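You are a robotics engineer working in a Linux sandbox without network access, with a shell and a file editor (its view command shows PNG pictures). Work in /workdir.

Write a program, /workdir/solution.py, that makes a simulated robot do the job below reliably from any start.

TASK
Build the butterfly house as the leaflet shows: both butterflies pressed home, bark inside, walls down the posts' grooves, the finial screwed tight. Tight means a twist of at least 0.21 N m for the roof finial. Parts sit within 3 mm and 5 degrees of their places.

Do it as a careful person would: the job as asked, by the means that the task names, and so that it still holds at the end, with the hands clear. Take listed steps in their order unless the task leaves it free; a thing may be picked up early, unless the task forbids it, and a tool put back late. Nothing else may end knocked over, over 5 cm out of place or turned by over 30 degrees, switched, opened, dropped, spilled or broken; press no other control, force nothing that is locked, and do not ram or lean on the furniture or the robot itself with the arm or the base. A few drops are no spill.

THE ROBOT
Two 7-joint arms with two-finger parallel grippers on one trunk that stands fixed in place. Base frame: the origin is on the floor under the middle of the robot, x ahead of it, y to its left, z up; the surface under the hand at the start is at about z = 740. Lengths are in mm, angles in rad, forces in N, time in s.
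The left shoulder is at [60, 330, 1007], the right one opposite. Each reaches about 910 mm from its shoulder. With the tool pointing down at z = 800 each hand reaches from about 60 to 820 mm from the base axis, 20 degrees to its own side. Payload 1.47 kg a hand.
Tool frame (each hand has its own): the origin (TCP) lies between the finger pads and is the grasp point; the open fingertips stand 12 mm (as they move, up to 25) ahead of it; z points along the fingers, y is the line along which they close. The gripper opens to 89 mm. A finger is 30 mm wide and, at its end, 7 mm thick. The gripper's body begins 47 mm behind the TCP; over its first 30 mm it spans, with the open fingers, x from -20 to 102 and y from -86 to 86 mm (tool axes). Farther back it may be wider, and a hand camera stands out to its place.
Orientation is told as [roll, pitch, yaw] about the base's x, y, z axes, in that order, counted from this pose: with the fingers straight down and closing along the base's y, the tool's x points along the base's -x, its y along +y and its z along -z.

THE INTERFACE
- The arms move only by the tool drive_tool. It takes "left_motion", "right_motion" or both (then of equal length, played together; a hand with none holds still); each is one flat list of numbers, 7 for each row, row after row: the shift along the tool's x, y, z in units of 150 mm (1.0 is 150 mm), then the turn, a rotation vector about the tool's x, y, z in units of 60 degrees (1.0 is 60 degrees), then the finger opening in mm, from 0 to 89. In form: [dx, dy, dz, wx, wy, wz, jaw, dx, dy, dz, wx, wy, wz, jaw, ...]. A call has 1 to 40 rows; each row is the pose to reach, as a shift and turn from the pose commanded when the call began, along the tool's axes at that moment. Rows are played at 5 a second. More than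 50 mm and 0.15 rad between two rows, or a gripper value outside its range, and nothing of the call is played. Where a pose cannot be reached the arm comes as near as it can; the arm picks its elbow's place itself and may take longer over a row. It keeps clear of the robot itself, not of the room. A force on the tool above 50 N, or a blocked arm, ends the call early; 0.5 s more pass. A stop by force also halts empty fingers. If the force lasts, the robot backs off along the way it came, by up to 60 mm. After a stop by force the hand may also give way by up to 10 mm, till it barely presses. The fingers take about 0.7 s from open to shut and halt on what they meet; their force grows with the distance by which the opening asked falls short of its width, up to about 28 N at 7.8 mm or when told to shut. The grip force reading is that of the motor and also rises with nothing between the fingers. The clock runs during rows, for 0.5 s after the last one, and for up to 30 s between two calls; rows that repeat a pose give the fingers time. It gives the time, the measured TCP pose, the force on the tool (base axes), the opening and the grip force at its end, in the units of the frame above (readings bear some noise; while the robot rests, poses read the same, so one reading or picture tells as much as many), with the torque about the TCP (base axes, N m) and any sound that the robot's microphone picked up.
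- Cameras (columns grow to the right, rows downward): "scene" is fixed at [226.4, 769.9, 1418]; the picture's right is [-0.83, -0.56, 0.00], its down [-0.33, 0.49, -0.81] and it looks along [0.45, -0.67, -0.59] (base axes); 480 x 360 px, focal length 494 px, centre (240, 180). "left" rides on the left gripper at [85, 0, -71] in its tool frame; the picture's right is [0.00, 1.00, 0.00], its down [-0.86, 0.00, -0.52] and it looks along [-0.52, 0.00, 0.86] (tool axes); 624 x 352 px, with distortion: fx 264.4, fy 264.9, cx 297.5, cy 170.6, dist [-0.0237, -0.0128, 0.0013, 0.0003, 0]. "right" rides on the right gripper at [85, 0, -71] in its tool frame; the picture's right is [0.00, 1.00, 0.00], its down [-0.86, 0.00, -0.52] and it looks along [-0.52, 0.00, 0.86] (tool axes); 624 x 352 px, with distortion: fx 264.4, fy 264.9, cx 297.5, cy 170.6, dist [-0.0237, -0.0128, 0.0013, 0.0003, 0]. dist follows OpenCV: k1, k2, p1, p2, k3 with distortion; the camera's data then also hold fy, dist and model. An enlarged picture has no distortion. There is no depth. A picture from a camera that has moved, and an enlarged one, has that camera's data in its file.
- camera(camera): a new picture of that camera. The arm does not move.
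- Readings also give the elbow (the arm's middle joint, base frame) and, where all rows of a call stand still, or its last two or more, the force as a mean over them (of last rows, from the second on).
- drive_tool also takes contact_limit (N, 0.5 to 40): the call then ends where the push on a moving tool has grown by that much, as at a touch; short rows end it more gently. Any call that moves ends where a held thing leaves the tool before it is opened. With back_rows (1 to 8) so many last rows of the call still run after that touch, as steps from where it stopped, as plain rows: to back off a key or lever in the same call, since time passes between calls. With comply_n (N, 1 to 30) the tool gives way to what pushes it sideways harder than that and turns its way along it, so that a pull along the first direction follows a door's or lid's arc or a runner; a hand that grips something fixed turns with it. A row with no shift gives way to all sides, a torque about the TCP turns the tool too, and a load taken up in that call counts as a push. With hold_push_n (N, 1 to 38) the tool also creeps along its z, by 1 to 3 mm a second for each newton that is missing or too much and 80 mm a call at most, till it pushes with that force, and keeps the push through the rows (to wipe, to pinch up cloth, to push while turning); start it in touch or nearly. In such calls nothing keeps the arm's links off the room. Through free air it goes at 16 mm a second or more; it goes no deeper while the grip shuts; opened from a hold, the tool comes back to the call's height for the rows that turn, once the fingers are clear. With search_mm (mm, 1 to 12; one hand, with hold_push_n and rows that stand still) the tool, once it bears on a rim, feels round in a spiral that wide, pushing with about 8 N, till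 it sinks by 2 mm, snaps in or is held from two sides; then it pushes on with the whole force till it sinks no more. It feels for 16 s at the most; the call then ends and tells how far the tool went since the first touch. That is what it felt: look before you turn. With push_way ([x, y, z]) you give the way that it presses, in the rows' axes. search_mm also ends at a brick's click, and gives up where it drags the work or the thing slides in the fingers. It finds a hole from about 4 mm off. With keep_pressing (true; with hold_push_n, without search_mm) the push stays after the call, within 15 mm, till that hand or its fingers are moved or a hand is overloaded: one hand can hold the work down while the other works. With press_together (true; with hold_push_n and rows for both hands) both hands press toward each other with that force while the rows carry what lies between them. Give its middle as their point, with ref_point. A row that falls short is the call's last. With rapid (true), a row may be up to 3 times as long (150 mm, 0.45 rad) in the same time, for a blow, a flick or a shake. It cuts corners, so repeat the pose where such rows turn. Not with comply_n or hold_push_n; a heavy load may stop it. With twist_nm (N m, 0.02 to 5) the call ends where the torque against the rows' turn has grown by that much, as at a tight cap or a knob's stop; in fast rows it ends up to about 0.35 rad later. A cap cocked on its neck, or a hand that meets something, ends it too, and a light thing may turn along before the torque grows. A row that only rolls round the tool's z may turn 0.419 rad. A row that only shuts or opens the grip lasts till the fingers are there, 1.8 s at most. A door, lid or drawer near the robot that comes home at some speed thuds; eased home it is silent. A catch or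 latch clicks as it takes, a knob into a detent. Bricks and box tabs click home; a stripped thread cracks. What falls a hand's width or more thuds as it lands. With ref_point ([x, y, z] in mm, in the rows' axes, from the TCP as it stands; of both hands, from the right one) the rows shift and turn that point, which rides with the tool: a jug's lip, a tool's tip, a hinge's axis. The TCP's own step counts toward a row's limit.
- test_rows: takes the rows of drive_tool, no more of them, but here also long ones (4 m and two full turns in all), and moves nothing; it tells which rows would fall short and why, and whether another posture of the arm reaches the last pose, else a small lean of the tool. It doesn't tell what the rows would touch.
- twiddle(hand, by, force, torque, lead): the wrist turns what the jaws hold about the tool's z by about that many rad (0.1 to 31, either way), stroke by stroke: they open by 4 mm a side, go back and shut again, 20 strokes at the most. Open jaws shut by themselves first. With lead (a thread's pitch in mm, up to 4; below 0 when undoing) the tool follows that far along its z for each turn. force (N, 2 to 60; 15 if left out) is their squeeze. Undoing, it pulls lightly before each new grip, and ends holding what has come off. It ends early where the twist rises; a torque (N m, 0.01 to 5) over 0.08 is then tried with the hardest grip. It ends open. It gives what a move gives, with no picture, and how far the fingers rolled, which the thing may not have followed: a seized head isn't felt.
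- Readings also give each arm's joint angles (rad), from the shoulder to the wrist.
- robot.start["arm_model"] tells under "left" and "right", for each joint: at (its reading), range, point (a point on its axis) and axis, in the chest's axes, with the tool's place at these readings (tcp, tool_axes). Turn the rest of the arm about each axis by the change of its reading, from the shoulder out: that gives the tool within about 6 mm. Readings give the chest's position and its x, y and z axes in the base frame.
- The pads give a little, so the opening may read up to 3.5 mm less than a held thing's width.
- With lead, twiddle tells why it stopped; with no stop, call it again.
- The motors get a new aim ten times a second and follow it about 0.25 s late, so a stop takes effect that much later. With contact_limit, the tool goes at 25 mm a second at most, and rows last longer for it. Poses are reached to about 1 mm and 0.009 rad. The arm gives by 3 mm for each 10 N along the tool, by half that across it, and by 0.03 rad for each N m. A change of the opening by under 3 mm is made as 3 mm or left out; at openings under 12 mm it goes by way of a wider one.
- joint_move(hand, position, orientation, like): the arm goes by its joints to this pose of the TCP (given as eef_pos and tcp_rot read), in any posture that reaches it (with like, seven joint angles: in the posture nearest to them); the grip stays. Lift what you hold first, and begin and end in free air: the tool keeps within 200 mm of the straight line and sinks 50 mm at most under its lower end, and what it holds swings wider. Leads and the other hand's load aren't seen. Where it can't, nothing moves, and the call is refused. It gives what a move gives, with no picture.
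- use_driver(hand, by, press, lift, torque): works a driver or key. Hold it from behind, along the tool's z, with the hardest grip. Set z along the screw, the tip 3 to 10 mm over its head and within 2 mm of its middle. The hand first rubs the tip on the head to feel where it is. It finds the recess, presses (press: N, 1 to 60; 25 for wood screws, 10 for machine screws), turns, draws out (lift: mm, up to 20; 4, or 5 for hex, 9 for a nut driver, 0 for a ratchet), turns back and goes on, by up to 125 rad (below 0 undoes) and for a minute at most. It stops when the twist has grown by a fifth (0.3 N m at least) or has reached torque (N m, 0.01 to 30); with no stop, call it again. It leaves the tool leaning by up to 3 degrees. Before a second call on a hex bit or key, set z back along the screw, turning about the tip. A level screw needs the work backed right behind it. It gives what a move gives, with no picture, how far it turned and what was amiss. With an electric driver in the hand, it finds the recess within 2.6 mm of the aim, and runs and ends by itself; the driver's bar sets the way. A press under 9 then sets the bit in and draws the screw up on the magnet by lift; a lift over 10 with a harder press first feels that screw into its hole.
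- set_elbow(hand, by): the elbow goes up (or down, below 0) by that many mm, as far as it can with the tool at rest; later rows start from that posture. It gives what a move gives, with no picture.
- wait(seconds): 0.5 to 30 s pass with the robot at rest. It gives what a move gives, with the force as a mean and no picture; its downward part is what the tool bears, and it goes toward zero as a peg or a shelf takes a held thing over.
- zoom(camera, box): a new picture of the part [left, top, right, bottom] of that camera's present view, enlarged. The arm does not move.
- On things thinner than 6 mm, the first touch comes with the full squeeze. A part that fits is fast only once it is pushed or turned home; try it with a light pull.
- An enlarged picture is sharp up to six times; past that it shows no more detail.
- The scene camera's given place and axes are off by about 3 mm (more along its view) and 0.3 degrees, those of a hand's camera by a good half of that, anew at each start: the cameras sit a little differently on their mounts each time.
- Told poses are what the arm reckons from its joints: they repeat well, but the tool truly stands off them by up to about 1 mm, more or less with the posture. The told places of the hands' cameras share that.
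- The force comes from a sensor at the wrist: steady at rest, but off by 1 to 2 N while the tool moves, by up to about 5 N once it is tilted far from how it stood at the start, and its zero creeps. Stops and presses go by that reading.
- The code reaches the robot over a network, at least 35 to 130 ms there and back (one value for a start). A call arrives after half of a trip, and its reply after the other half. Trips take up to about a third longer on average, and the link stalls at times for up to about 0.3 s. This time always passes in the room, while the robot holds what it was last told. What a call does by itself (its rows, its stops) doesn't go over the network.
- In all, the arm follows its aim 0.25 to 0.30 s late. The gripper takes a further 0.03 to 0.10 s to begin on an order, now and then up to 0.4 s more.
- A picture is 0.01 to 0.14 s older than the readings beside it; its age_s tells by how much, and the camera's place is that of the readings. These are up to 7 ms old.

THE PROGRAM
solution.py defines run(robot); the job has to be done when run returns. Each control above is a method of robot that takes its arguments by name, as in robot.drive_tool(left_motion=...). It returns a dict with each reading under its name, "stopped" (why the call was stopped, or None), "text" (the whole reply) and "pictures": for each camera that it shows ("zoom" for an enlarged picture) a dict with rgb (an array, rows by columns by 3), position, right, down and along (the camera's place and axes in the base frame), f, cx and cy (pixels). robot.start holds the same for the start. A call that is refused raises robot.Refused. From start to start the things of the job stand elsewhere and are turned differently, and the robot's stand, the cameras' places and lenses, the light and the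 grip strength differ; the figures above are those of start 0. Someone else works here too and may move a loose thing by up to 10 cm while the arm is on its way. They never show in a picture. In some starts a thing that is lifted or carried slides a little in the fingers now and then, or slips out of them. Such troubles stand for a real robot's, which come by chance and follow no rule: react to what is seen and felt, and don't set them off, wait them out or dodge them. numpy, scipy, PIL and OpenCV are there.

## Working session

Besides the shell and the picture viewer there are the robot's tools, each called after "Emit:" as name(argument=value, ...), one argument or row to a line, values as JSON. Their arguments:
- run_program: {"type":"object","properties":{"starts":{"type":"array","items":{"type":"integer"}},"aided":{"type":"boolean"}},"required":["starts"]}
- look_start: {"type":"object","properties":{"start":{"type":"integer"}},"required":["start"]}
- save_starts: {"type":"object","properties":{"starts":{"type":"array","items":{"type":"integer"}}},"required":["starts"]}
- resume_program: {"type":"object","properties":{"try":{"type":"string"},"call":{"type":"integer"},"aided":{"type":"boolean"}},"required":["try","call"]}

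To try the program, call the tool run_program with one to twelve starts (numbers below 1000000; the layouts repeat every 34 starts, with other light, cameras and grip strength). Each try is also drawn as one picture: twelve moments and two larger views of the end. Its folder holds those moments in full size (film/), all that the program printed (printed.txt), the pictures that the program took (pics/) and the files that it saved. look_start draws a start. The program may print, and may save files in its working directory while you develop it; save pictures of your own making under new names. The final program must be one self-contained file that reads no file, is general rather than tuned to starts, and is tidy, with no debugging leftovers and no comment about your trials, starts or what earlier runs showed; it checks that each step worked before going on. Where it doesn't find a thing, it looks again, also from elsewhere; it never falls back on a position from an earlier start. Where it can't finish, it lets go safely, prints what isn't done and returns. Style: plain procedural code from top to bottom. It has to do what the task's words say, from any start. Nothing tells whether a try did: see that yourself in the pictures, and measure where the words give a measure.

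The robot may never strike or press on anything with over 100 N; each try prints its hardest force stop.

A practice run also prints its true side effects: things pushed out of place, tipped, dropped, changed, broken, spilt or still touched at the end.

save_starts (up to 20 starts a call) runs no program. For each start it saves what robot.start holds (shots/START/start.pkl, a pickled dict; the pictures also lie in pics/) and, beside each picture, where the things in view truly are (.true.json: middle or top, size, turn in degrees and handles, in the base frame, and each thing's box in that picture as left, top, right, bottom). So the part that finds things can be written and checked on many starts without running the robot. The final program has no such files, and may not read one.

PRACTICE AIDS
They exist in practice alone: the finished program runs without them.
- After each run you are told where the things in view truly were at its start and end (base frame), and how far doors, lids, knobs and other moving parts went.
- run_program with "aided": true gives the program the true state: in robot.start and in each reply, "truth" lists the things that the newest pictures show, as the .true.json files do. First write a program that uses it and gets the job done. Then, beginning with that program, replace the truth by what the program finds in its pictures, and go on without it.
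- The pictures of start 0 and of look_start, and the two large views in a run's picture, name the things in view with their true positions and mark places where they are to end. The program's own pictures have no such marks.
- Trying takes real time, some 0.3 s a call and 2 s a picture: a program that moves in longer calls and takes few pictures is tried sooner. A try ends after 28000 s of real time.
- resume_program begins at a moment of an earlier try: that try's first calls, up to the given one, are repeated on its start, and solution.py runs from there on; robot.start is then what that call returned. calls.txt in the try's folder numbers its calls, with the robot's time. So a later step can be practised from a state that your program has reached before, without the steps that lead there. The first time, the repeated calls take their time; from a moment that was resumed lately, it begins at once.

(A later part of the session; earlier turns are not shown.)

```bash
cd /workdir && sed -n 328,339p src/a_shapes.py; sed -n 1,22p src/b_arms.py; echo -------; sed -n 238,373p src/e_find.py; echo ------; sed -n 1,26p src/f_plan.py
```

```text
def upended(kind, T):
    return T @ turned(np.eye(4), Y * np.pi, SHAPES[kind]["middle"])


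def alike(kind, T, other):
    """Of the poses that are as good as T, the one nearest to another pose."""
    if kind in ("bark", "back wall") and T[:3, 2] @ other[:3, 2] < 0:
        T = upended(kind, T)
    step = 360 / SYMMETRY.get(kind, 1) if SYMMETRY.get(kind, 1) <= 4 else 0.1
    R = (inv(T) @ other)[:2, :2]
    return T @ yawed(round(np.arctan2(R[1, 0] - R[0, 1], R.trace()) / DEG / step) * step)


# ---------------------------------------------------------------- the arms and the room that they need

TABLE = 740.0
LEAFLET = 868.0
SHOULDER = {"left": np.array([60, 330, 1007.0]), "right": np.array([60, -330, 1007.0])}
SIDE = {"left": 1, "right": -1}
SIGNS = {"left": np.array([-1, 1, -1, 1, -1, 1, -1.0]), "right": np.ones(7)}
LOWEST = np.array([-3.054, -2.024, -3.054, 0.5, -3.054, -1.658, -3.054])
HIGHEST = np.array([3.054, 2.059, 3.054, 3.0, 3.054, 2.4, 3.054])
UPPER_ARM, FOREARM, WRIST = np.array([[52.5, 0, 293], [-77.5, 0, 342.5], [-76, 0, 97]])
FLANGE = yawed(180, (0, 0, 150))
DOWN = np.diag([-1.0, 1, -1])
CAMERA = pose((85, 0, -70.5), np.array([[0, 1, 0], [-0.855, 0, -0.5186], [-0.5186, 0, 0.855]]).T)
HOUSING = [taper([(-47, 21, 49), (-105, 30, 49), (-150, 37.5, 38)]), box((-58, -30), (-16, 16), (-122, -85)),
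           solid(at(CAMERA, list(itertools.product((-15, 15), (-15, 15), (-30, -1))))),
           solid([(x, y, z) for x, z in ((30, -112), (30, -148), (104, -100), (88, -88)) for y in (-12, 12)])]
LINK_BALLS = ((4, np.outer(np.arange(-300, 1, 50), Z), 60), (5, np.array([[-40, 0, 0]]), 62),
              (6, np.outer(np.arange(-135, -20, 22), Z), 52))
# The searches for a way, in their order: the room that is wanted, the kind of search and its effort.
SEARCHES = ((25, "vias", 0), (25, "level", 0), (25, "vias", 30), (16, "level", 0), (16, "vias", 30), (16, "trees", 200),
-------
                if norm(at(c[1], model["middle"]) - middle) < 0.4 * model["size"]]
        here = [c for c in here if c[0] > 0.7 * here[0][0]][:6 if kind in SMALL else 2] + ranked[:1]
        ranked = [c for c in ranked if norm(at(c[1], model["middle"]) - middle) > 0.3 * model["size"]]
        if close:
            fit = best_fit(fit_edges(model, U, level_errors(thing, model, U, shift) if flat else loose_errors(model, U, shift),
                                     close, known, searches=2)
                           for _, T, flat in here for U in twins(kind, T) for shift in (3, 8)[:1 + (kind in BIG)])
            if fit["match"] > (0.5 if kind in BIG else 0.58) and fit["length"] > 150 \
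                    and has_its_colour(thing, fit["pose"], close[:len(hands)], known):
                settle_in(thing, fit["pose"])


def check_stock(rack):
    """Looks at each part that a rack should hold, and at how it is turned."""
    hand = min(HANDS, key=lambda h: norm(at(tool(h), CAMERA[:3, 3]) - rack["pose"][:3, 3]))
    for thing in members(rack):
        kind, known = thing["kind"], blockers(thing)
        views = close_views(hand, kind, thing["pose"])
        fit = best_fit(fit_edges(SHAPES[kind], T, doubt(1.2, 1.5, 1.5, 0.7), views, known, searches=2)
                       for T in twins(kind, thing["pose"]))
        if fit["match"] > 0.45 and has_its_colour(thing, fit["pose"], views[:1], known):
            seat_in(thing, rack, fit["pose"])
        else:
            lose(thing)


def overview(hand):
    """A view of the bench from a hand; the first one also gauges the camera and the light."""
    if hand not in NOW["gauged"] and not load(hand):
        error = mount_error(take_view(hand, (130, 200, 470, 352)))
        if error is not None:
            NOW["mount"][hand] = error
            NOW["gauged"].add(hand)
    view = take_view(hand, (45, 0, 555, 288))
    if hand not in NOW["wood"]:
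        bench = np.array(list(itertools.product(range(430, 850, 10), range(-550, 550, 10), [TABLE])))
        pixels = project(view, bench)[0]
        x, y = pixels[in_picture(view, pixels) & ~hidden(bench, view["eye"], view["blockers"])].astype(int).T
        NOW["wood"][hand] = np.median(view["smooth"][y, x], axis=0)
    return view


def is_fixed(thing):
    return thing["done"] and thing["kind"] in ("finial", *BUTTERFLIES)


def lost():
    return [t for t in NOW["things"] if t["pose"] is None and t["base"] is None and not t["held"]]


def look_for_lost():
    """Checks what is known, then looks over the bench from more and more places until every thing is found."""
    for number, (x, y, heading, lean) in enumerate(STATIONS):
        if number and not lost():
            break
        hands = [hand for hand in HANDS if not load(hand) or number > 1]
        for hand in hands:
            if not load(hand) and NOW["gap"][hand] < 89:
                set_gap(hand, 89)
            rise(hand)
        for hand in sorted(hands, key=lambda h: SIDE[h] * tool(h)[1, 3]) * 2:
            station = leaning((x, SIDE[hand] * y, 1150), SIDE[hand] * heading, lean, 180)
            with contextlib.suppress(Trouble):
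                if load(hand):
                    park(hand)
                elif apart(tool(hand), station)[0] > 10:
                    go_to(hand, station)
        views = [overview(hand) for hand in HANDS]
        for thing in NOW["things"] if number == 0 else ():
            if thing["pose"] is not None and not (thing["held"] or thing["kind"] == "leaflet" or is_fixed(thing)):
                if is_gone(thing, sorted(HANDS, key=lambda hand: norm((tool(hand) - thing["pose"])[:3, 3]))):
                    lose(thing)
        for thing in NOW["things"]:
            if any(thing is t for t in lost()):
                find(thing, views)
                if thing["kind"] in SEATS and thing["pose"] is not None:
                    check_stock(thing)
    return not lost()


# ---------------------------------------------------------------- keeping track of things

def at_rest(thing):
    """A thing's noted pose, made to agree with what it rests on; and whether it rests flat or in a seat."""
    kind, T = thing["kind"], thing["pose"]
    if thing["base"]:
        return at_rest(thing["base"])[0] @ thing["seat"], True
    up = T[:3, :3] @ np.rint(T[2, :3])
    tilt = np.arccos(T[2, 2].clip(-1, 1)) / DEG
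    square = tilt < 3 or kind in LONG and unit(up)[2] > np.cos(3 * DEG) and norm(up) < 1.1
    U = turned(T, np.cross(up, Z), at(T, SHAPES[kind]["middle"] * (tilt >= 3))) if square else T
    height = at(U, SHAPES[kind]["corners"])[:, 2].min() - TABLE
    if abs(height) < 4 + square and (square or kind in SMALL and any(abs(tilt - rest[0]) < 4 for rest in RESTS[kind])):
        return shifted(U, -height * Z), True
    return T, False


def fit_anew(thing, views, shifts):
    """The best fit of a thing near its noted pose, of those that are tried with these standard errors."""
    model, known = model_of(thing), blockers(thing, *members(thing))
    T, flat = at_rest(thing)
    fits = []
    for shift in shifts:
        if not fits or fits[0]["match"] < 0.8:
            errors = level_errors(thing, model, T, shift) if flat else loose_errors(model, T, shift)
            fits.append(fit_edges(model, T, errors, views, known, searches=2))
    return max(fits, key=lambda fit: fit["match"] + 0.03 * (fit is fits[0]))


def refit(thing, views):
    """Notes a thing's pose anew. Tells whether it is there."""
    fit = fit_anew(thing, views, (2, 6))
    if fit["match"] > 0.5:
        seat_in(thing, thing["base"], fit["pose"])
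    return fit["match"] > 0.5


def is_gone(thing, hands):
    """Whether a thing has left its noted place, as far as these hands can see. A small shift is just noted."""
    gone = False
    for hand in hands:
        if sees(hand, at(thing["pose"], SHAPES[thing["kind"]]["skin"].mean(0))):
            fit = fit_anew(thing, close_views(hand, thing["kind"], thing["pose"])[:1], (3,))
            if fit["length"] > 200 and fit["match"] > 0.5:
                if not thing["base"] and apart(fit["pose"], thing["pose"])[0] > 6:
                    set_pose(thing, fit["pose"])
                return False
            gone = gone or fit["length"] > 300 and fit["match"] < (0.3 if thing["base"] else 0.45)
    return gone


def check_ahead(hand, things):
    for thing in things:
        if is_gone(thing, (OTHER[hand], hand)):
            lose(thing)
            raise Trouble(f"the {thing['kind']} is not where it was")
------


# ---------------------------------------------------------------- choosing grasps and places to change grip

# A handle: its centre, the axis along which the jaws close, the width there, and pairs of the tool's lean about that
# axis and how far the fingertips go past the centre. The shallow ones are for a part that lies flat.
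HANDLES = {
    "floor": [((0, 0, 218), rot(Z * a * DEG) @ X, 6, ((0, 18), (20, 16), (-20, 16))) for a in (60, 90, 120)],
    "post": [((0, 0, z), axis, 20, [(side * lean, depth) for lean, depth in leans for side in (-1, 1) if lean or side > 0])
             for axis in (X, Y) for z, leans in ((137, ((0, 16), (22, 14), (45, 12))),
                                                 (128, ((45, -2), (65, 2), (90, 7.5))), (60, ((90, 7.5),)))],
    **dict.fromkeys(WALLS, [((0, 0, 129), X, 80, ((0, 9), (10, 8), (20, 7), (30, 6), (40, 5), (60, 5))),
                            ((0, 0, 129), X, 80, ((90, 1.5), (70, -3))), ((0, 0, 50), X, 80, ((90, 1.5), (90, 10)))]),
    "bark": [((0, 0, 101), X, 40, ((0, 14), (20, 13), (35, 12), (50, 10), (70, 10), (90, 3), (65, -2.7), (45, -8.7))),
             ((10, 0, 104), Y, 10, ((35, 10), (50, 10), (70, 10))), ((0, 0, 35), X, 40, ((90, 3), (90, 10)))],
    "roof": [((0, 0, 60), X, 32, ((0, 11), (20, 6), (35, 2)))],
    "cup": [((0, 0, 22), X, 30, ((0, 7), (20, 2), (45, 2), (70, 4), (90, 10), (110, 4), (135, 2))),
            ((0, 0, 10), X, 30, ((135, 6), (180, 12)))],
    "finial": [((0, 0, 11), X, 28.6, ((0, 8), (70, 7), (90, 8), (110, 7), (130, 3))),
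               ((0, 0, 15), X, 28.6, ((30, 5), (45, 2), (60, 4)))],
    **dict.fromkeys(BUTTERFLIES, [((0, 4, 54), X, 47.5, [(lean, 8) for lean in range(-100, 81, 20)]),
                                  ((0, 0, 33), X, 14, ((-90, 6), (90, 6), (-110, 5))), ((0, 0, 10), X, 13.4, ((-100, 4), (100, 4))),
                                  ((0, 1, 52), Y, 33.5, ((0, 12), (-20, 12), (20, 12), (-80, 6), (80, 6)))]),
}
TOPS = {**dict.fromkeys(BUTTERFLIES, 57.5), **dict.fromkeys(WALLS, 149)}
BACK_OFF = 60
```

```bash
cd /workdir && cat src/g_hands.py
```

```text
# ---------------------------------------------------------------- taking and leaving a part

# Where a hand looks from at the rod, as the part that it holds will hide it; along the tool's axes.
PEEKS = {"roof": ((0, 140, 5), (0, -140, 5)), "finial": ((0, 0, -15),)}
ROD_END = list(itertools.product((-25, 25), (-25, 25), (205, 250)))
GIVE = 0.3


def refit_held(thing, views):
    """Fits the pose of a part in the fingers, in which it may have slid, swung or spun. Tells whether it is there."""
    U, known = tool(thing["held"]), blockers(thing)
    axes, pads = np.kron(np.eye(2), U[:3, :3]), at(U, (0, 0, 12))
    down = U[2, 1] * U[:3, 1] - Z
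    best = None
    tries = [(1, 0, 0, 0)] + [(4, slide, 0, 0) for slide in (0, 9, 18)] + [(4, 0, swung, 0) for swung in (15, -15, 32, -32)]
    tries += [(4, 0, 0, side * spun) for spun in range(7, 90, 7) for side in (1, -1) if thing["kind"] == "floor"]
    for wider, slide, swung, spun in tries:
        if best is None or best["match"] < (0.65 if swung or spun else 0.8 if slide else 0.9):
            errors = axes @ np.diag([1.5 * wider, 1, 1.5 * wider, 0.7 * DEG, 2 * wider * DEG, 1.5 * DEG])
            T = shifted(turned(U @ thing["grip"] @ yawed(spun), swung * DEG * U[:3, 1], pads), slide * down)
            fit = fit_edges(SHAPES[thing["kind"]], T, errors, views, known, pads, 2)
            best = fit if best is None or fit["match"] > best["match"] + 0.02 and fit["length"] > best["length"] / 2 else best
    if best["match"] > 0.45:
        thing["grip"] = inv(U) @ best["pose"]
    return best["match"] > 0.45


def trim(hand, goal, point):
    """Steers the tool until a point that it carries is where it would be with the tool at this pose."""
    for _ in range(3):
        steer(hand, goal, speed=25, contact_limit=6)
        rest()
        if norm((at(tool(hand), point) - at(goal, point))[:2]) < 0.5:
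            break


def holds(hand, width):
    return abs(float(reading(hand, "finger_gap")) - width) < 3.5


def check_grip(thing):
    thing["pose"] = tool(thing["held"]) @ thing["grip"]
    if not holds(thing["held"], thing["grasp"]["width"]):
        lose(thing)
        raise Trouble(f"the {thing['kind']} slipped out of the fingers")


def check_base(base, views):
    """Notes anew the pose of what a part goes into; where these views do not show it, the other hand looks."""
    if not refit(base, views):
        check_ahead(views[0]["hand"], [base])


def look_closely(thing, hand):
    """Notes a part's pose anew, and that of what it sits in, from a hand that is near it."""
    kind, base = thing["kind"], thing["base"]
    views = close_views(hand, kind, thing["pose"])
    if base:
        refit(base, views[:1] + [zoom(hand, at(base["pose"], SHAPES[base["kind"]]["corners"][:8]), 1.1)])
    elif not at_rest(thing)[1] and sees(OTHER[hand], thing["pose"][:3, 3]):
        views = close_views(OTHER[hand], kind, thing["pose"])[:1] + views
    if not refit(thing, views):
        lose(thing)
        raise Trouble(f"the {kind} is not where it was")
    return views


def grip(thing, way, watched):
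    """Looks at a part from close by and grips it. Tells whether it was still where the plan had it."""
    hand, grasp, kind = way["hand"], way["grasp"], thing["kind"]
    park(OTHER[hand], (watched + thing["pose"][:3, 3]) / 2)
    set_gap(hand, grasp["open"])
    travel(hand, way["postures"][1])
    views = look_closely(thing, hand)
    rivals = twins(kind, thing["pose"]) if kind not in BIG else []
    if len(rivals) > 1:
        fits = [fit_edges(SHAPES[kind], T, doubt(1, 1, 1), views, blockers(thing), searches=1) for T in rivals]
        if best_fit(fits)["match"] > fits[0]["match"] + 0.04:
            seat_in(thing, thing["base"], best_fit(fits)["pose"])
            return False
    T = alike(kind, thing["pose"], way["pose"])
    there, back, _ = path = tool_path(grasp, T, way["place"]["sunk"] + RISE)
    distance, angle = apart(back, tool(hand))
    if distance > 15 or angle > 12 or room_for(grasp, path, obstacles(thing, *members(thing))) < -1.2:
        return False
    steer(hand, back, speed=60)
    rest()
    arrived = steer(hand, there, contact_limit=5)
    if arrived or apart(tool(hand), there)[0] < 2.5:
        set_gap(hand, 0)
    if NOW["gap"][hand] or not holds(hand, grasp["width"]):
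        set_gap(hand, grasp["open"])
        glide(hand, back)
        thing["failed"] += ((hand, grasp["number"]),)
        raise Trouble(f"the fingers did not get hold of the {kind}")
    thing.update(held=hand, grip=inv(tool(hand)) @ T, grasp=grasp, base=None)
    return True


def take(thing, way, watched):
    """Grips a part and lifts it clear. Tells whether it was still where the plan had it."""
    if not grip(thing, way, watched):
        return False
    glide(way["hand"], shifted(NOW["aim"][way["hand"]], (way["place"]["sunk"] + RISE) * Z), speed=60)
    check_grip(thing)
    return True


def watch(hand, points):
    """Takes a free hand to where its camera sees these points best, across the other camera's line of sight."""
    middle, known = points.mean(0), blockers(load(OTHER[hand])) + arm_blockers(OTHER[hand])
    across = unit(at(tool(OTHER[hand]), CAMERA[:3, 3]) - middle)

    def merit(T):
        eye = at(T, CAMERA[:3, 3])
        return (1 - hidden(points, eye, known).mean()) * min(1, 1.3 * norm(np.cross(unit(eye - middle), across)))

    stands = [facing((x, SIDE[hand] * y, 1120), middle) for x, y in ((420, 490), (640, 380), (330, 260), (680, 170), (500, 100))]
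    now = merit(tool(hand)) * (unit(middle - tool(hand)[:3, 3]) @ (tool(hand) @ CAMERA)[:3, 2] > 0.92)
    for T in sorted(stands, key=merit, reverse=True):
        if now > 0.7 or merit(T) < now + 0.15:
            break
        if clearance(placed(T, riders(hand)), obstacles() + arm_things(OTHER[hand]), 60.0) > 50:
            with contextlib.suppress(Trouble):
                go_to(hand, T)
                break


def side_view(hand, base, points):
    """A view of a seat from the other hand, its camera's place set right by what the seat is in."""
    view = zoom(hand, points, 1.3)
    fit = fit_edges(model_of(base), base["pose"], doubt(2.5, 0.25, 0.25), [view], blockers(base, *members(base)), points.mean(0), 2)
    if fit["match"] < 0.5 or fit["length"] < 200:
        return []
    from_base = view["from base"] @ fit["pose"] @ inv(base["pose"])
    return [dict(view, eye=inv(from_base)[:3, 3], **{"from base": from_base})]


def line_up(thing, way):
    """Brings a held part right over its seat, by sight. Returns the seat's pose."""
    hand, kind, base, sunk = way["hand"], thing["kind"], way["place"]["base"], way["place"]["sunk"]
    for _ in range(4):
        rest()
        check_grip(thing)
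        now = tool(hand) @ thing["grip"]
        foot = foot_of(kind, now)
        joint = np.r_[foot, foot - (20 * Z if not base else (now - base["pose"] @ way["seat"])[2, 3] * Z - (sunk - 5) * Z)]
        views = [zoom(hand, np.r_[joint, at(now, SHAPES[kind]["corners"])], 1.15)]
        if base:
            if SHAPES[kind]["size"] > 100:
                views.append(zoom(hand, joint, 1.4))
            if kind not in PEEKS:
                check_base(base, views + [zoom(hand, at(base["pose"], SHAPES[base["kind"]]["corners"][:8]), 1.1)])
            watch(OTHER[hand], np.r_[foot, foot + 15 * Z, foot - 9 * Z])
            views += [dict(view, stand=views[0]["stand"]) for view in side_view(OTHER[hand], base, joint)]
        if not refit_held(thing, views):
            raise Trouble(f"the {kind} does not sit in the fingers as it should")
        now = tool(hand) @ thing["grip"]
        T = alike(kind, origin(base) @ way["seat"], now)
        hover = shifted(T, (sunk + 10) * Z)
        distance, angle = apart(hover, now)
        path = tool_path(held_grasp(thing), shifted(T, way["drop"] * Z), sunk + RISE - way["drop"])
        if distance > RISE + 30 or angle > 25 or room_for(held_grasp(thing), path, obstacles()) < (-2.5 if base else -5):
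            raise Trouble(f"the {kind} has to be brought to its place anew")
        if distance < 4 and angle < 2:
            return T
        steer(hand, hover @ inv(thing["grip"]), speed=25, contact_limit=6)
        if not base:
            return T
    raise Trouble(f"the {kind} could not be lined up")


def press(hand, force, rows=5):
    """Pushes straight down with a force."""
    play(hand, [NOW["aim"][hand]] * rows, hold_push_n=force, push_way=(-tool(hand)[2, :3]).tolist())


def push_felt(hand):
    rest()
    return reading(hand, "ft_force")[2]


def likeliest_offset(touches):
    """Where a seat most likely is, from where a part has met its rim: near the seat it sits lower, on its chamfer."""
    grid = np.mgrid[-4:4.1:0.25, -4:4.1:0.25].reshape(2, -1).T
    misfit = (norm(grid) / 1.5) ** 2
    if len(touches):
        off = norm(grid[:, None] - touches[:, :2])
        misfit += (touches[:, 2] + (2.4 - off).clip(0)).var(1) * len(touches) / 0.09 + 8 * np.exp(-(off / 0.8) ** 2).sum(1)
    return grid[misfit.argmin()]


def lower(thing, way, T):
    """Lowers a held part into its seat; where it meets the rim, it tries again a little to the side."""
    hand, sunk, drop = way["hand"], way["place"]["sunk"], way["drop"]
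    unloaded = push_felt(hand)

    def move(height, aside, **options):
        return steer(hand, shifted(T, (*aside, height)) @ inv(thing["grip"]), **options)

    def offset():
        return (tool(hand) @ thing["grip"] - T)[:3, 3]

    if not sunk:
        move(-6, (0, 0), speed=10, contact_limit=3)
    else:
        touches, rim = [], sunk
        inside = sunk - (2.5 if thing["kind"] == "finial" else 5)
        for _ in range(8):
            aside = likeliest_offset(np.array(touches))
            trim(hand, shifted(T, (*aside, rim + 3)) @ inv(thing["grip"]), thing["grip"][:3, 3])
            move(sunk - 7, aside, speed=6, contact_limit=3)
            check_grip(thing)
            if offset()[2] > inside:
                press(hand, 6)
            if offset()[2] < inside:
                break
            touches.append(offset() - (0, 0, GIVE * (reading(hand, "ft_force")[2] - unloaded) / 3))
            rim = max(sunk, offset()[2])
            move(rim + 3, offset()[:2], speed=25)
        else:
            return False
        if thing["kind"] == "finial":
            return True
        if offset()[2] > drop + 12:
            move(drop + 6, offset()[:2], contact_limit=5)
        move(drop or -1.5, offset()[:2], speed=8, contact_limit=4)
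        for _ in range(3):
            if offset()[2] > drop + 3:
                press(hand, 8)
    check_grip(thing)
    push = push_felt(hand) - unloaded
    if push > 4:
        glide(hand, shifted(NOW["aim"][hand], GIVE * (push - 2) * Z))
    return offset()[2] < drop + (40 if drop else 6)


def let_go(thing, base, T):
    """Opens the fingers, draws them back and looks where the part has come to rest."""
    hand, kind = thing["held"], thing["kind"]
    height = (tool(hand) @ thing["grip"] - T)[2, 3]
    set_gap(hand, thing["grasp"]["open"])
    seat_in(thing, base, T)
    glide(hand, NOW["aim"][hand] @ pose((0, 0, -BACK_OFF)), speed=80)
    if kind in WALLS and base and base["kind"] == "floor":
        views = close_views(hand, kind, T)
        refit(base, views)
        fits = [fit_edges(SHAPES[kind], shifted(thing["pose"], k * height * Z), doubt(0.7, 0.3, 0.5, 5), views, blockers(thing),
                          searches=2) for k in (0, 0.5, 1)]
        fit = max(fits, key=lambda fit: fit["match"] + 0.05 * (fit is fits[0]))
        if fit["match"] < 0.4:
            lose(thing)
            raise Trouble(f"the {kind} is not in its grooves")
        seat_in(thing, base, fit["pose"])
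    elif not is_fixed(thing):
        look_closely(thing, hand)


def carry(thing, way):
    """Carries a held part to a place and lowers it. Returns its pose there."""
    hand, kind, base, height = way["hand"], thing["kind"], way["place"]["base"], way["place"]["sunk"] + RISE
    hover = shifted(origin(base) @ way["seat"], height * Z) @ inv(thing["grip"])
    peeks = PEEKS.get(kind) if base else None
    arms = np.concatenate([follow(hand, way["postures"][2:], hover @ pose(peek)) for peek in peeks or [(0, 0, 0)]])
    if not np.isfinite(arms).any():
        raise Trouble(f"the {kind} cannot be brought there as it is held")
    travel(hand, arms[np.nan_to_num(strain(arms) + arms[:, 0] * 0, nan=np.inf, posinf=99).argmin()])
    if peeks:
        check_base(base, [zoom(hand, at(base["pose"], corners), 1.2) for corners in (model_of(base)["corners"], ROD_END)])
        steer(hand, shifted(base["pose"] @ way["seat"], height * Z) @ inv(thing["grip"]), speed=80)
    T = line_up(thing, way)
    NOW["heard"] = ""
    if not lower(thing, way, T):
        steer(hand, shifted(T, height * Z) @ inv(thing["grip"]), speed=60)
        raise Trouble(f"the {kind} would not go in")
    return T


def put_down(thing):
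    """Lowers a held part on to a free spot of the table, however it hangs, and lets go."""
    hand = thing["held"]
    refit_held(thing, [zoom(hand, at(tool(hand) @ thing["grip"], SHAPES[thing["kind"]]["corners"]), 1.5)])
    start, others = tool(hand), obstacles() + arm_things(OTHER[hand])
    others += [dict(t, pose=t["was"]) for t in lost() if t["was"] is not None]
    height = start[2, 3] - lowest(hand) + TABLE + RISE
    poses = np.array([pose((x, y, height), start[:3, :3]) for x in range(470, 760, 25) for y in range(-450, 451, 25)])
    balls = placed(poses, riders(hand)[::3])
    merit = clearance(balls, others, 70.0, -np.inf) - norm(poses[:, :3, 3] - start[:3, 3]) / 10 - 99 * (balls[..., 0].min(1) < 380)
    for T in poses[np.argsort(-merit)[:40:4]]:
        with contextlib.suppress(Trouble):
            go_to(hand, T)
            break
    steer(hand, shifted(tool(hand), (TABLE - 25 - lowest(hand)) * Z), speed=15, contact_limit=4)
    set_gap(hand, thing["grasp"]["open"])
    thing["pose"] = tool(hand) @ thing["grip"]
    lose(thing)
    glide(hand, NOW["aim"][hand] @ pose((0, 0, -BACK_OFF)), speed=60)


def push_home(thing, home, force):
    """Pushes on a part's top with the shut fingertips, until it snaps in or the force is reached.

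    Returns how far the part then stands above its home."""
    way = min(ways_to_press(thing, home), default=None,
              key=lambda way: way["cost"] + norm(way["postures"][2] - reading(way["hand"], "joint angles")))
    if way is None:
        NOW.pop("site")
        raise Trouble(f"no hand can press on the {thing['kind']}")
    hand, floor, above = way["hand"], thing["base"], max(0, (thing["pose"] - home)[2, 3])
    seat = inv(floor["pose"]) @ way["pose"] @ way["grasp"]["tool"]
    park(OTHER[hand], home[:3, 3])
    set_gap(hand, 0)
    travel(hand, way["postures"][2])
    check_base(floor, [zoom(hand, at(floor["pose"], SHAPES["floor"]["corners"][:8]), 1.1)])
    there = floor["pose"] @ seat
    steer(hand, shifted(there, (above + 12) * Z), contact_limit=5)
    unloaded, NOW["heard"] = push_felt(hand), ""
    steer(hand, shifted(there, -4 * Z), speed=12, contact_limit=3)
    for _ in range(24):
        snapped = "snap" in NOW["heard"]
        if push_felt(hand) - unloaded > force - 5:
            break
        glide(hand, shifted(NOW["aim"][hand], -2 * Z))
        if snapped:
            break
    above = (tool(hand) - there)[2, 3]
    steer(hand, shifted(there, (max(0, above) + BACK_OFF) * Z), speed=80)
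    return above
```

```bash
cd /workdir && cat src/h_build.py; cat make.py; cat edit.py
```

```text
# ---------------------------------------------------------------- the job

PITCH = 1.0
THREAD = 6.0
TIGHT = 0.24
TORQUES = (0.3, 0.35, 0.4)


def open_seats(step, floor):
    return [seat for seat in step if not any(t["done"] and norm((t["seat"] - seat[1])[:3, 3]) < 8 for t in members(floor))]


def is_over(thing, seat, floor):
    """Whether a part is in this seat of the floor, though it may still have to be sent home."""
    kind, middle = thing["kind"], SHAPES[thing["kind"]]["middle"]
    if thing["base"] is not floor or kind != seat[0]:
        return False
    home = alike(kind, seat[1], thing["seat"])
    x, y, z = at(thing["seat"], middle) - at(home, middle)
    aside, above = (5, 125) if kind in WALLS else {"finial": (5, 14), "roof": (4, 4.5)}.get(kind, (2.5, 4.5))
    return np.hypot(x, y) < aside and z < above and apart(home, thing["seat"])[1] < (8 if kind == "finial" else 4)


def note_done(thing, seat, floor):
    seat_in(thing, floor, floor["pose"] @ alike(seat[0], seat[1], inv(floor["pose"]) @ thing["pose"]))
    thing["done"] = True


def next_route(seats, floor):
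    """The part to move next, its seat and its route. Parts that can go straight to a seat come first, and the far posts."""
    held = [t for t in NOW["things"] if t["held"]]
    if all(seat[0] == "post" for seat in seats):
        seats = sorted(seats, key=lambda seat: -sum(norm((t["pose"] - floor["pose"] @ seat[1])[:3, 3])
                                                    for t in things_of("post") if not t["done"] and t["pose"] is not None))
    for effort in range(3):
        for seat in seats:
            routes = [(thing, seat, route(thing, goal_for(seat, floor), effort)) for thing in held or things_of(seat[0])
                      if thing["kind"] == seat[0] and not thing["done"] and thing["pose"] is not None
                      and is_free(thing, floor["pose"] @ seat[1], floor)]
            routes = [r for r in routes if r[2]]
            if routes:
                return min(routes, key=lambda r: sum(map(cost, r[2])))
    return None


def in_the_way(floor, T):
    """The small parts that lie where the floor would."""
    return [t for t in obstacles(floor) if t["kind"] in SMALL and t["base"] is None
            and clearance(placed(t["pose"], part_balls(t["kind"])), [dict(floor, pose=T)], 20.0, -np.inf) < 14]


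def move_aside(thing, reserved):
    """The best move that puts a part out of the way, if it can be so that it is ready for its last move."""
    last = [(hand, grasp) for hand in HANDS for grasp in grasps(thing["kind"]) if will_do(thing["kind"], grasp)]
    places = standing_places(thing, reserved)
    ready = [place for place in places if any(way_at(thing, place, *hold) for hold in last)]
    return min(moves_to(thing, ready) or moves_to(thing, places + lying_places(thing, reserved)), key=cost, default=None)


def rehearse(floor, T):
    """Plans the job with the floor at this pose. Returns how many seats would stay open, and the moves that lay it there."""
    saved, moves, missed = [dict(t) for t in NOW["things"]], [], 0
    for thing in in_the_way(floor, T) + [floor] if T is not floor["pose"] else ():
        if thing is floor:
            ranked = sorted(moves_to(floor, [spot("floor", T, None, 0)]), key=cost)
            move = next((move for move in ranked[:4] if can_carry(floor, *move)), None)
        else:
            move = move_aside(thing, dict(floor, pose=T))
        if move is None:
            missed = np.inf
            break
        moves.append((thing, *move))
        seat_in(thing, move[1]["place"]["base"], move[1]["pose"])
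    for step in STEPS if not missed else ():
        while found := next_route(open_seats(step, floor), floor):
            set_pose(found[0], T @ found[1][1])
            note_done(*found[:2], floor)
            missed += 0.4 * (found[2][0][1] is ANYWHERE)
            missed += found[0]["kind"] in BUTTERFLIES and not ways_to_press(found[0], found[0]["pose"])
        missed += len(open_seats(step, floor))
    for thing, state in zip(NOW["things"], saved):
        thing.update(state)
    return missed, moves


def floor_spots(floor):
    """Spots for the floor, those first at which both hands can work well."""
    outline = np.array([(x, y, 12, 0) for x in range(-72, 73, 9) for y in range(-132, 67, 9)
                        if abs(x) == 72 or y in (-132, 66) or x % 36 == (y + 105) % 36 == 0], float)
    grid = np.array(list(itertools.product(range(490, 620, 10), range(-200, 221, 15), range(-180, 180, 10))))
    poses = np.array([yawed(yaw, (x, y, TABLE)) for x, y, yaw in grid])
    balls, others = placed(poses, outline), obstacles(floor, *members(floor))
    room = clearance(balls, [t for t in others if t["kind"] not in SMALL], 70.0, -np.inf)
    costs = np.abs(grid[:, 0] - 530) / 25 + np.abs(np.abs(grid[:, 2]) - 90) / 20 + 60 / room.clip(1) \
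        + norm(poses[:, :3, 3] - floor["pose"][:3, 3]) / 150 + norm(poses[:, :3, 0] - floor["pose"][:3, 0]) / 3
    for thing in others:
        if thing["kind"] in SMALL:
            costs += 1.5 * (clearance(balls, [thing], 20.0, -np.inf) < 15)
    costs[(room < 10) | (balls[..., 0].min(1) < 410)] = np.inf
    while np.isfinite(costs.min()):
        best = poses[costs.argmin()]
        yield best
        costs[(norm(poses[:, :3, 3] - best[:3, 3]) < 35) & (poses[:, :3, 0] @ best[:3, 0] > 0.93)] = np.inf


def site_floor(floor):
    """Lays the floor where the hands can reach all of the house."""
    least, plan = np.inf, []
    for T in [floor["pose"]] * at_rest(floor)[1] + list(itertools.islice(floor_spots(floor), 12)):
        if least > 0.1 and not things_of("roof")[0]["done"]:
            missed, moves = rehearse(floor, T)
            missed += 0.05 * bool(moves) + 0.5 * (T[0, 3] > 595 and not members(floor))
            if missed < least:
                least, plan = missed, moves
    for thing, pick, drop in plan:
        if not take(thing, pick, drop["pose"][:3, 3]):
            return
        let_go(thing, drop["place"]["base"], carry(thing, drop))
        if apart(thing["pose"], drop["pose"])[0] > 12:
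            return
    if least < 1 or not plan:
        NOW["site"] = floor["pose"]


def hold_down(hand, floor):
    """Holds the house still for the other hand, by pressing on its roof from the side with the shut fingertips."""
    others = obstacles() + arm_things(OTHER[hand]) + [dict(kind="whirl", pose=tool(OTHER[hand]))]
    ways = []
    for face, skew, lean, roll in itertools.product(range(0, 360, 90), (-30, 0, 30), (75, 85), (0, 90, 270)):
        T = floor["pose"] @ yawed(face) @ leaning((-56, 0, 206), skew, lean, roll) @ pose((0, 0, -tip_reach(0)))
        path = [T, T @ pose((0, 0, -BACK_OFF)), shifted(T, -14 * Z)]
        room = clearance(placed(np.array(path[:2]), gripper_balls(0)), others, 10.0).min()
        arm = reach(hand, path, others) if room > 2 else None
        if arm:
            ways.append((arm[1] + abs(skew) / 30 + 6 / room + norm(arm[0][1] - reading(hand, "joint angles")) / 3, path, arm[0]))
    if not ways:
        raise Trouble("the house cannot be held")
    _, (T, back, _), arm = min(ways, key=lambda way: way[0])
    set_gap(hand, 0)
    travel(hand, arm[1])
    steer(hand, T, contact_limit=5)
    steer(hand, shifted(T, -22 * Z), speed=10, contact_limit=3)
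    play(hand, [NOW["aim"][hand]] * 10, hold_push_n=14, push_way=(-tool(hand)[2, :3]).tolist(), keep_pressing=True)
    return T, back


def turn_finial(thing, by, torque):
    """Turns the finial down the rod, stroke by stroke. Tells whether it met resistance."""
    hand = thing["held"]
    reply = order("twiddle", hand=hand, by=by, lead=PITCH, force=15, torque=torque)
    NOW["aim"][hand], NOW["gap"][hand] = tool(hand), thing["grasp"]["open"]
    thing["sunk"] += reply["fingers rolled"] / (2 * np.pi) * PITCH
    return bool(reply["stopped"])


def twist_taken(thing):
    """The twist that the finial takes from the hardest grip."""
    hand, twists = thing["held"], [0]
    start = NOW["aim"][hand]
    rest()
    slack = reading(hand, "moment")[2]
    set_gap(hand, 0)
    for turn in (4, 8, 12) if holds(hand, thing["grasp"]["width"]) else ():
        play(hand, [start @ yawed(turn)])
        twists.append(reading(hand, "moment")[2] - slack)
    set_gap(hand, thing["grasp"]["open"])
    glide(hand, start)
    return max(twists)


def screw_on(thing, floor, home):
    """Screws the gripped finial tight and lets go. Its first turns centre the house, which is then held still."""
    helper, way_back = OTHER[thing["held"]], ()
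    if thing["sunk"] < 1:
        turn_finial(thing, 12, TORQUES[0])
    with contextlib.suppress(Trouble):
        way_back = hold_down(helper, floor)
    for torque in TORQUES:
        while thing["sunk"] < THREAD + 3 and not turn_finial(thing, 14, torque):
            pass
        thing["done"] = thing["sunk"] > THREAD - 2.5 and twist_taken(thing) > TIGHT
        if thing["done"]:
            break
    for T in way_back:
        steer(helper, T, speed=60)
    let_go(thing, floor, home)
    if not thing["done"]:
        thing["sunk"] = min(thing["sunk"], THREAD)
        raise Trouble("the finial is not tight")


def send_home(thing, seat, floor):
    """Presses a part that is in its seat all the way down."""
    kind, home = thing["kind"], floor["pose"] @ alike(seat[0], seat[1], thing["seat"])
    if kind == "finial":
        way = cheapest(way_at(thing, present_spot(thing), hand, grasp)
                       for hand in HANDS for grasp in grasps(kind) if will_do(kind, grasp))
        if way is None or not grip(thing, way, home[:3, 3]):
            raise Trouble("the finial could not be gripped on its rod")
        screw_on(thing, floor, floor["pose"] @ seat[1])
    elif kind in BUTTERFLIES:
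        if push_home(thing, home, 44) > 1.5 and "snap" not in NOW["heard"]:
            raise Trouble(f"the {kind} did not snap in")
    elif kind in WALLS and (thing["pose"] - home)[2, 3] > 2.5:
        if push_home(thing, home, 15) > 2.5:
            raise Trouble(f"the {kind} sticks in its grooves")
    note_done(thing, seat, floor)


def make_move(seats, floor):
    """Takes one part one move nearer to its seat."""
    for thing, seat in itertools.product(members(floor), seats):
        if not thing["done"] and is_over(thing, seat, floor):
            return send_home(thing, seat, floor)
    found = next_route(seats, floor)
    if found is None:
        NOW.pop("site")
        for thing in NOW["things"]:
            thing["failed"] = ()
        raise Trouble("no part can be brought to its seat")
    thing, seat, ((pick, drop), *later) = found
    if thing["held"]:
        park(OTHER[thing["held"]], drop["pose"][:3, 3])
    elif not take(thing, pick, drop["pose"][:3, 3] + drop["place"]["sunk"] * Z):
        return
    if drop is ANYWHERE:
        return put_down(thing)
    T = carry(thing, drop)
    if not later and thing["kind"] == "finial":
        thing["sunk"] = 0
        return screw_on(thing, floor, T)
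    thing["done"] = not later and thing["kind"] in BUTTERFLIES and "snap" in NOW["heard"]
    let_go(thing, drop["place"]["base"], T)


def work_on(seats, floor, troubles):
    """Makes the next move, after clearing up what the last troubles have left."""
    for thing in filter(None, map(load, HANDS)):
        check_grip(thing)
        if not lost():
            thing["failed"] += ((thing["held"], thing["grasp"]["number"]),)
    if (troubles or lost()) and not look_for_lost() and any(t["kind"] in ("floor", *(s[0] for s in seats)) for t in lost()):
        raise Trouble("not found: " + ", ".join(t["kind"] for t in lost()))
    sited = "site" in NOW and apart(NOW["site"], floor["pose"])[0] < 15
    for thing in filter(None, map(load, HANDS)):
        if "site" not in NOW or troubles > 3:
            return put_down(thing)
    if sited or any(map(load, HANDS)):
        make_move(seats, floor)
    else:
        site_floor(floor)


def build():
    """Works through the leaflet, for as long as it gets on."""
    floor, troubles, idle, most = things_of("floor")[0], 0, 0, 0
    while idle < 16 and (seats := next(filter(None, (open_seats(step, floor) for step in STEPS)), None)):
        try:
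            work_on(seats, floor, troubles)
            troubles = 0
        except Trouble as trouble:
            print(f"{trouble}; trying again")
            troubles += 1
        done = sum(t["done"] for t in NOW["things"])
        idle, most = (idle + 1) * (done <= most), max(done, most)


def begin(robot):
    NOW.clear()
    NOW.update(robot=robot, read=dict(robot.start), things=[], heard="", wood={}, gauged=set(), **{"at rest": True})
    NOW.update(aim={hand: tool(hand) for hand in HANDS}, gap=dict.fromkeys(HANDS, 89), mount=dict.fromkeys(HANDS, np.zeros(3)))
    add_thing("leaflet", pose((LEAFLET, 0, TABLE)))
    add_thing("floor")
    for kind, stock in STOCK.items():
        rack = add_thing(kind)
        for part, (_, seat) in zip(stock, SEATS[kind]):
            add_thing(part, None, rack, seat)
    for kind in ("roof", *BUTTERFLIES, "cup", "finial"):
        add_thing(kind)


def run(robot):
    begin(robot)
    build()
    for hand in HANDS:
        with contextlib.suppress(Trouble):
            if load(hand):
                put_down(load(hand))
            rise(hand)
            park(hand)
    missing = [seat[0] for step in STEPS for seat in open_seats(step, things_of("floor")[0])]
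    print("Not done: " + ", ".join(missing) if missing else "The butterfly house is built.")
"make.py: the final file. make.py dev: the same with logging (a frozen copy of src)"
import sys,glob,shutil,os,time
if len(sys.argv)>1:
    d='/workdir/tmp/frozen%d'%time.time();shutil.copytree('/workdir/src',d)
    open('/workdir/solution.py','w').write("""import sys,os; sys.path.insert(0,'/workdir'); os.environ['SRC']='%s'
import dev as D
def run(robot):
    if 'left' not in robot.start.get('pictures',{}): robot.start['pictures']=D.pickle.load(open('/workdir/shots/%%d/start.pkl'%%(D.start_no()%%34),'rb'))['pictures']
    D.spy();D.narrate();%s;D.run(robot);D.verdict();D.log('NOTE end',[t['kind'] for t in D.NOW['things'] if not t['done']][5:])
"""%(d,sys.argv[2] if len(sys.argv)>2 else "pass"))
else: open('/workdir/solution.py','w').write(''.join(open(f).read() for f in sorted(glob.glob('/workdir/src/*.py'))))
def sub(f,*pairs):
    s=open('/workdir/src/'+f).read()
    for a,b in zip(pairs[::2],pairs[1::2]):
        assert s.count(a)==1,(f,a,s.count(a));s=s.replace(a,b)
    open('/workdir/src/'+f,'w').write(s)
```

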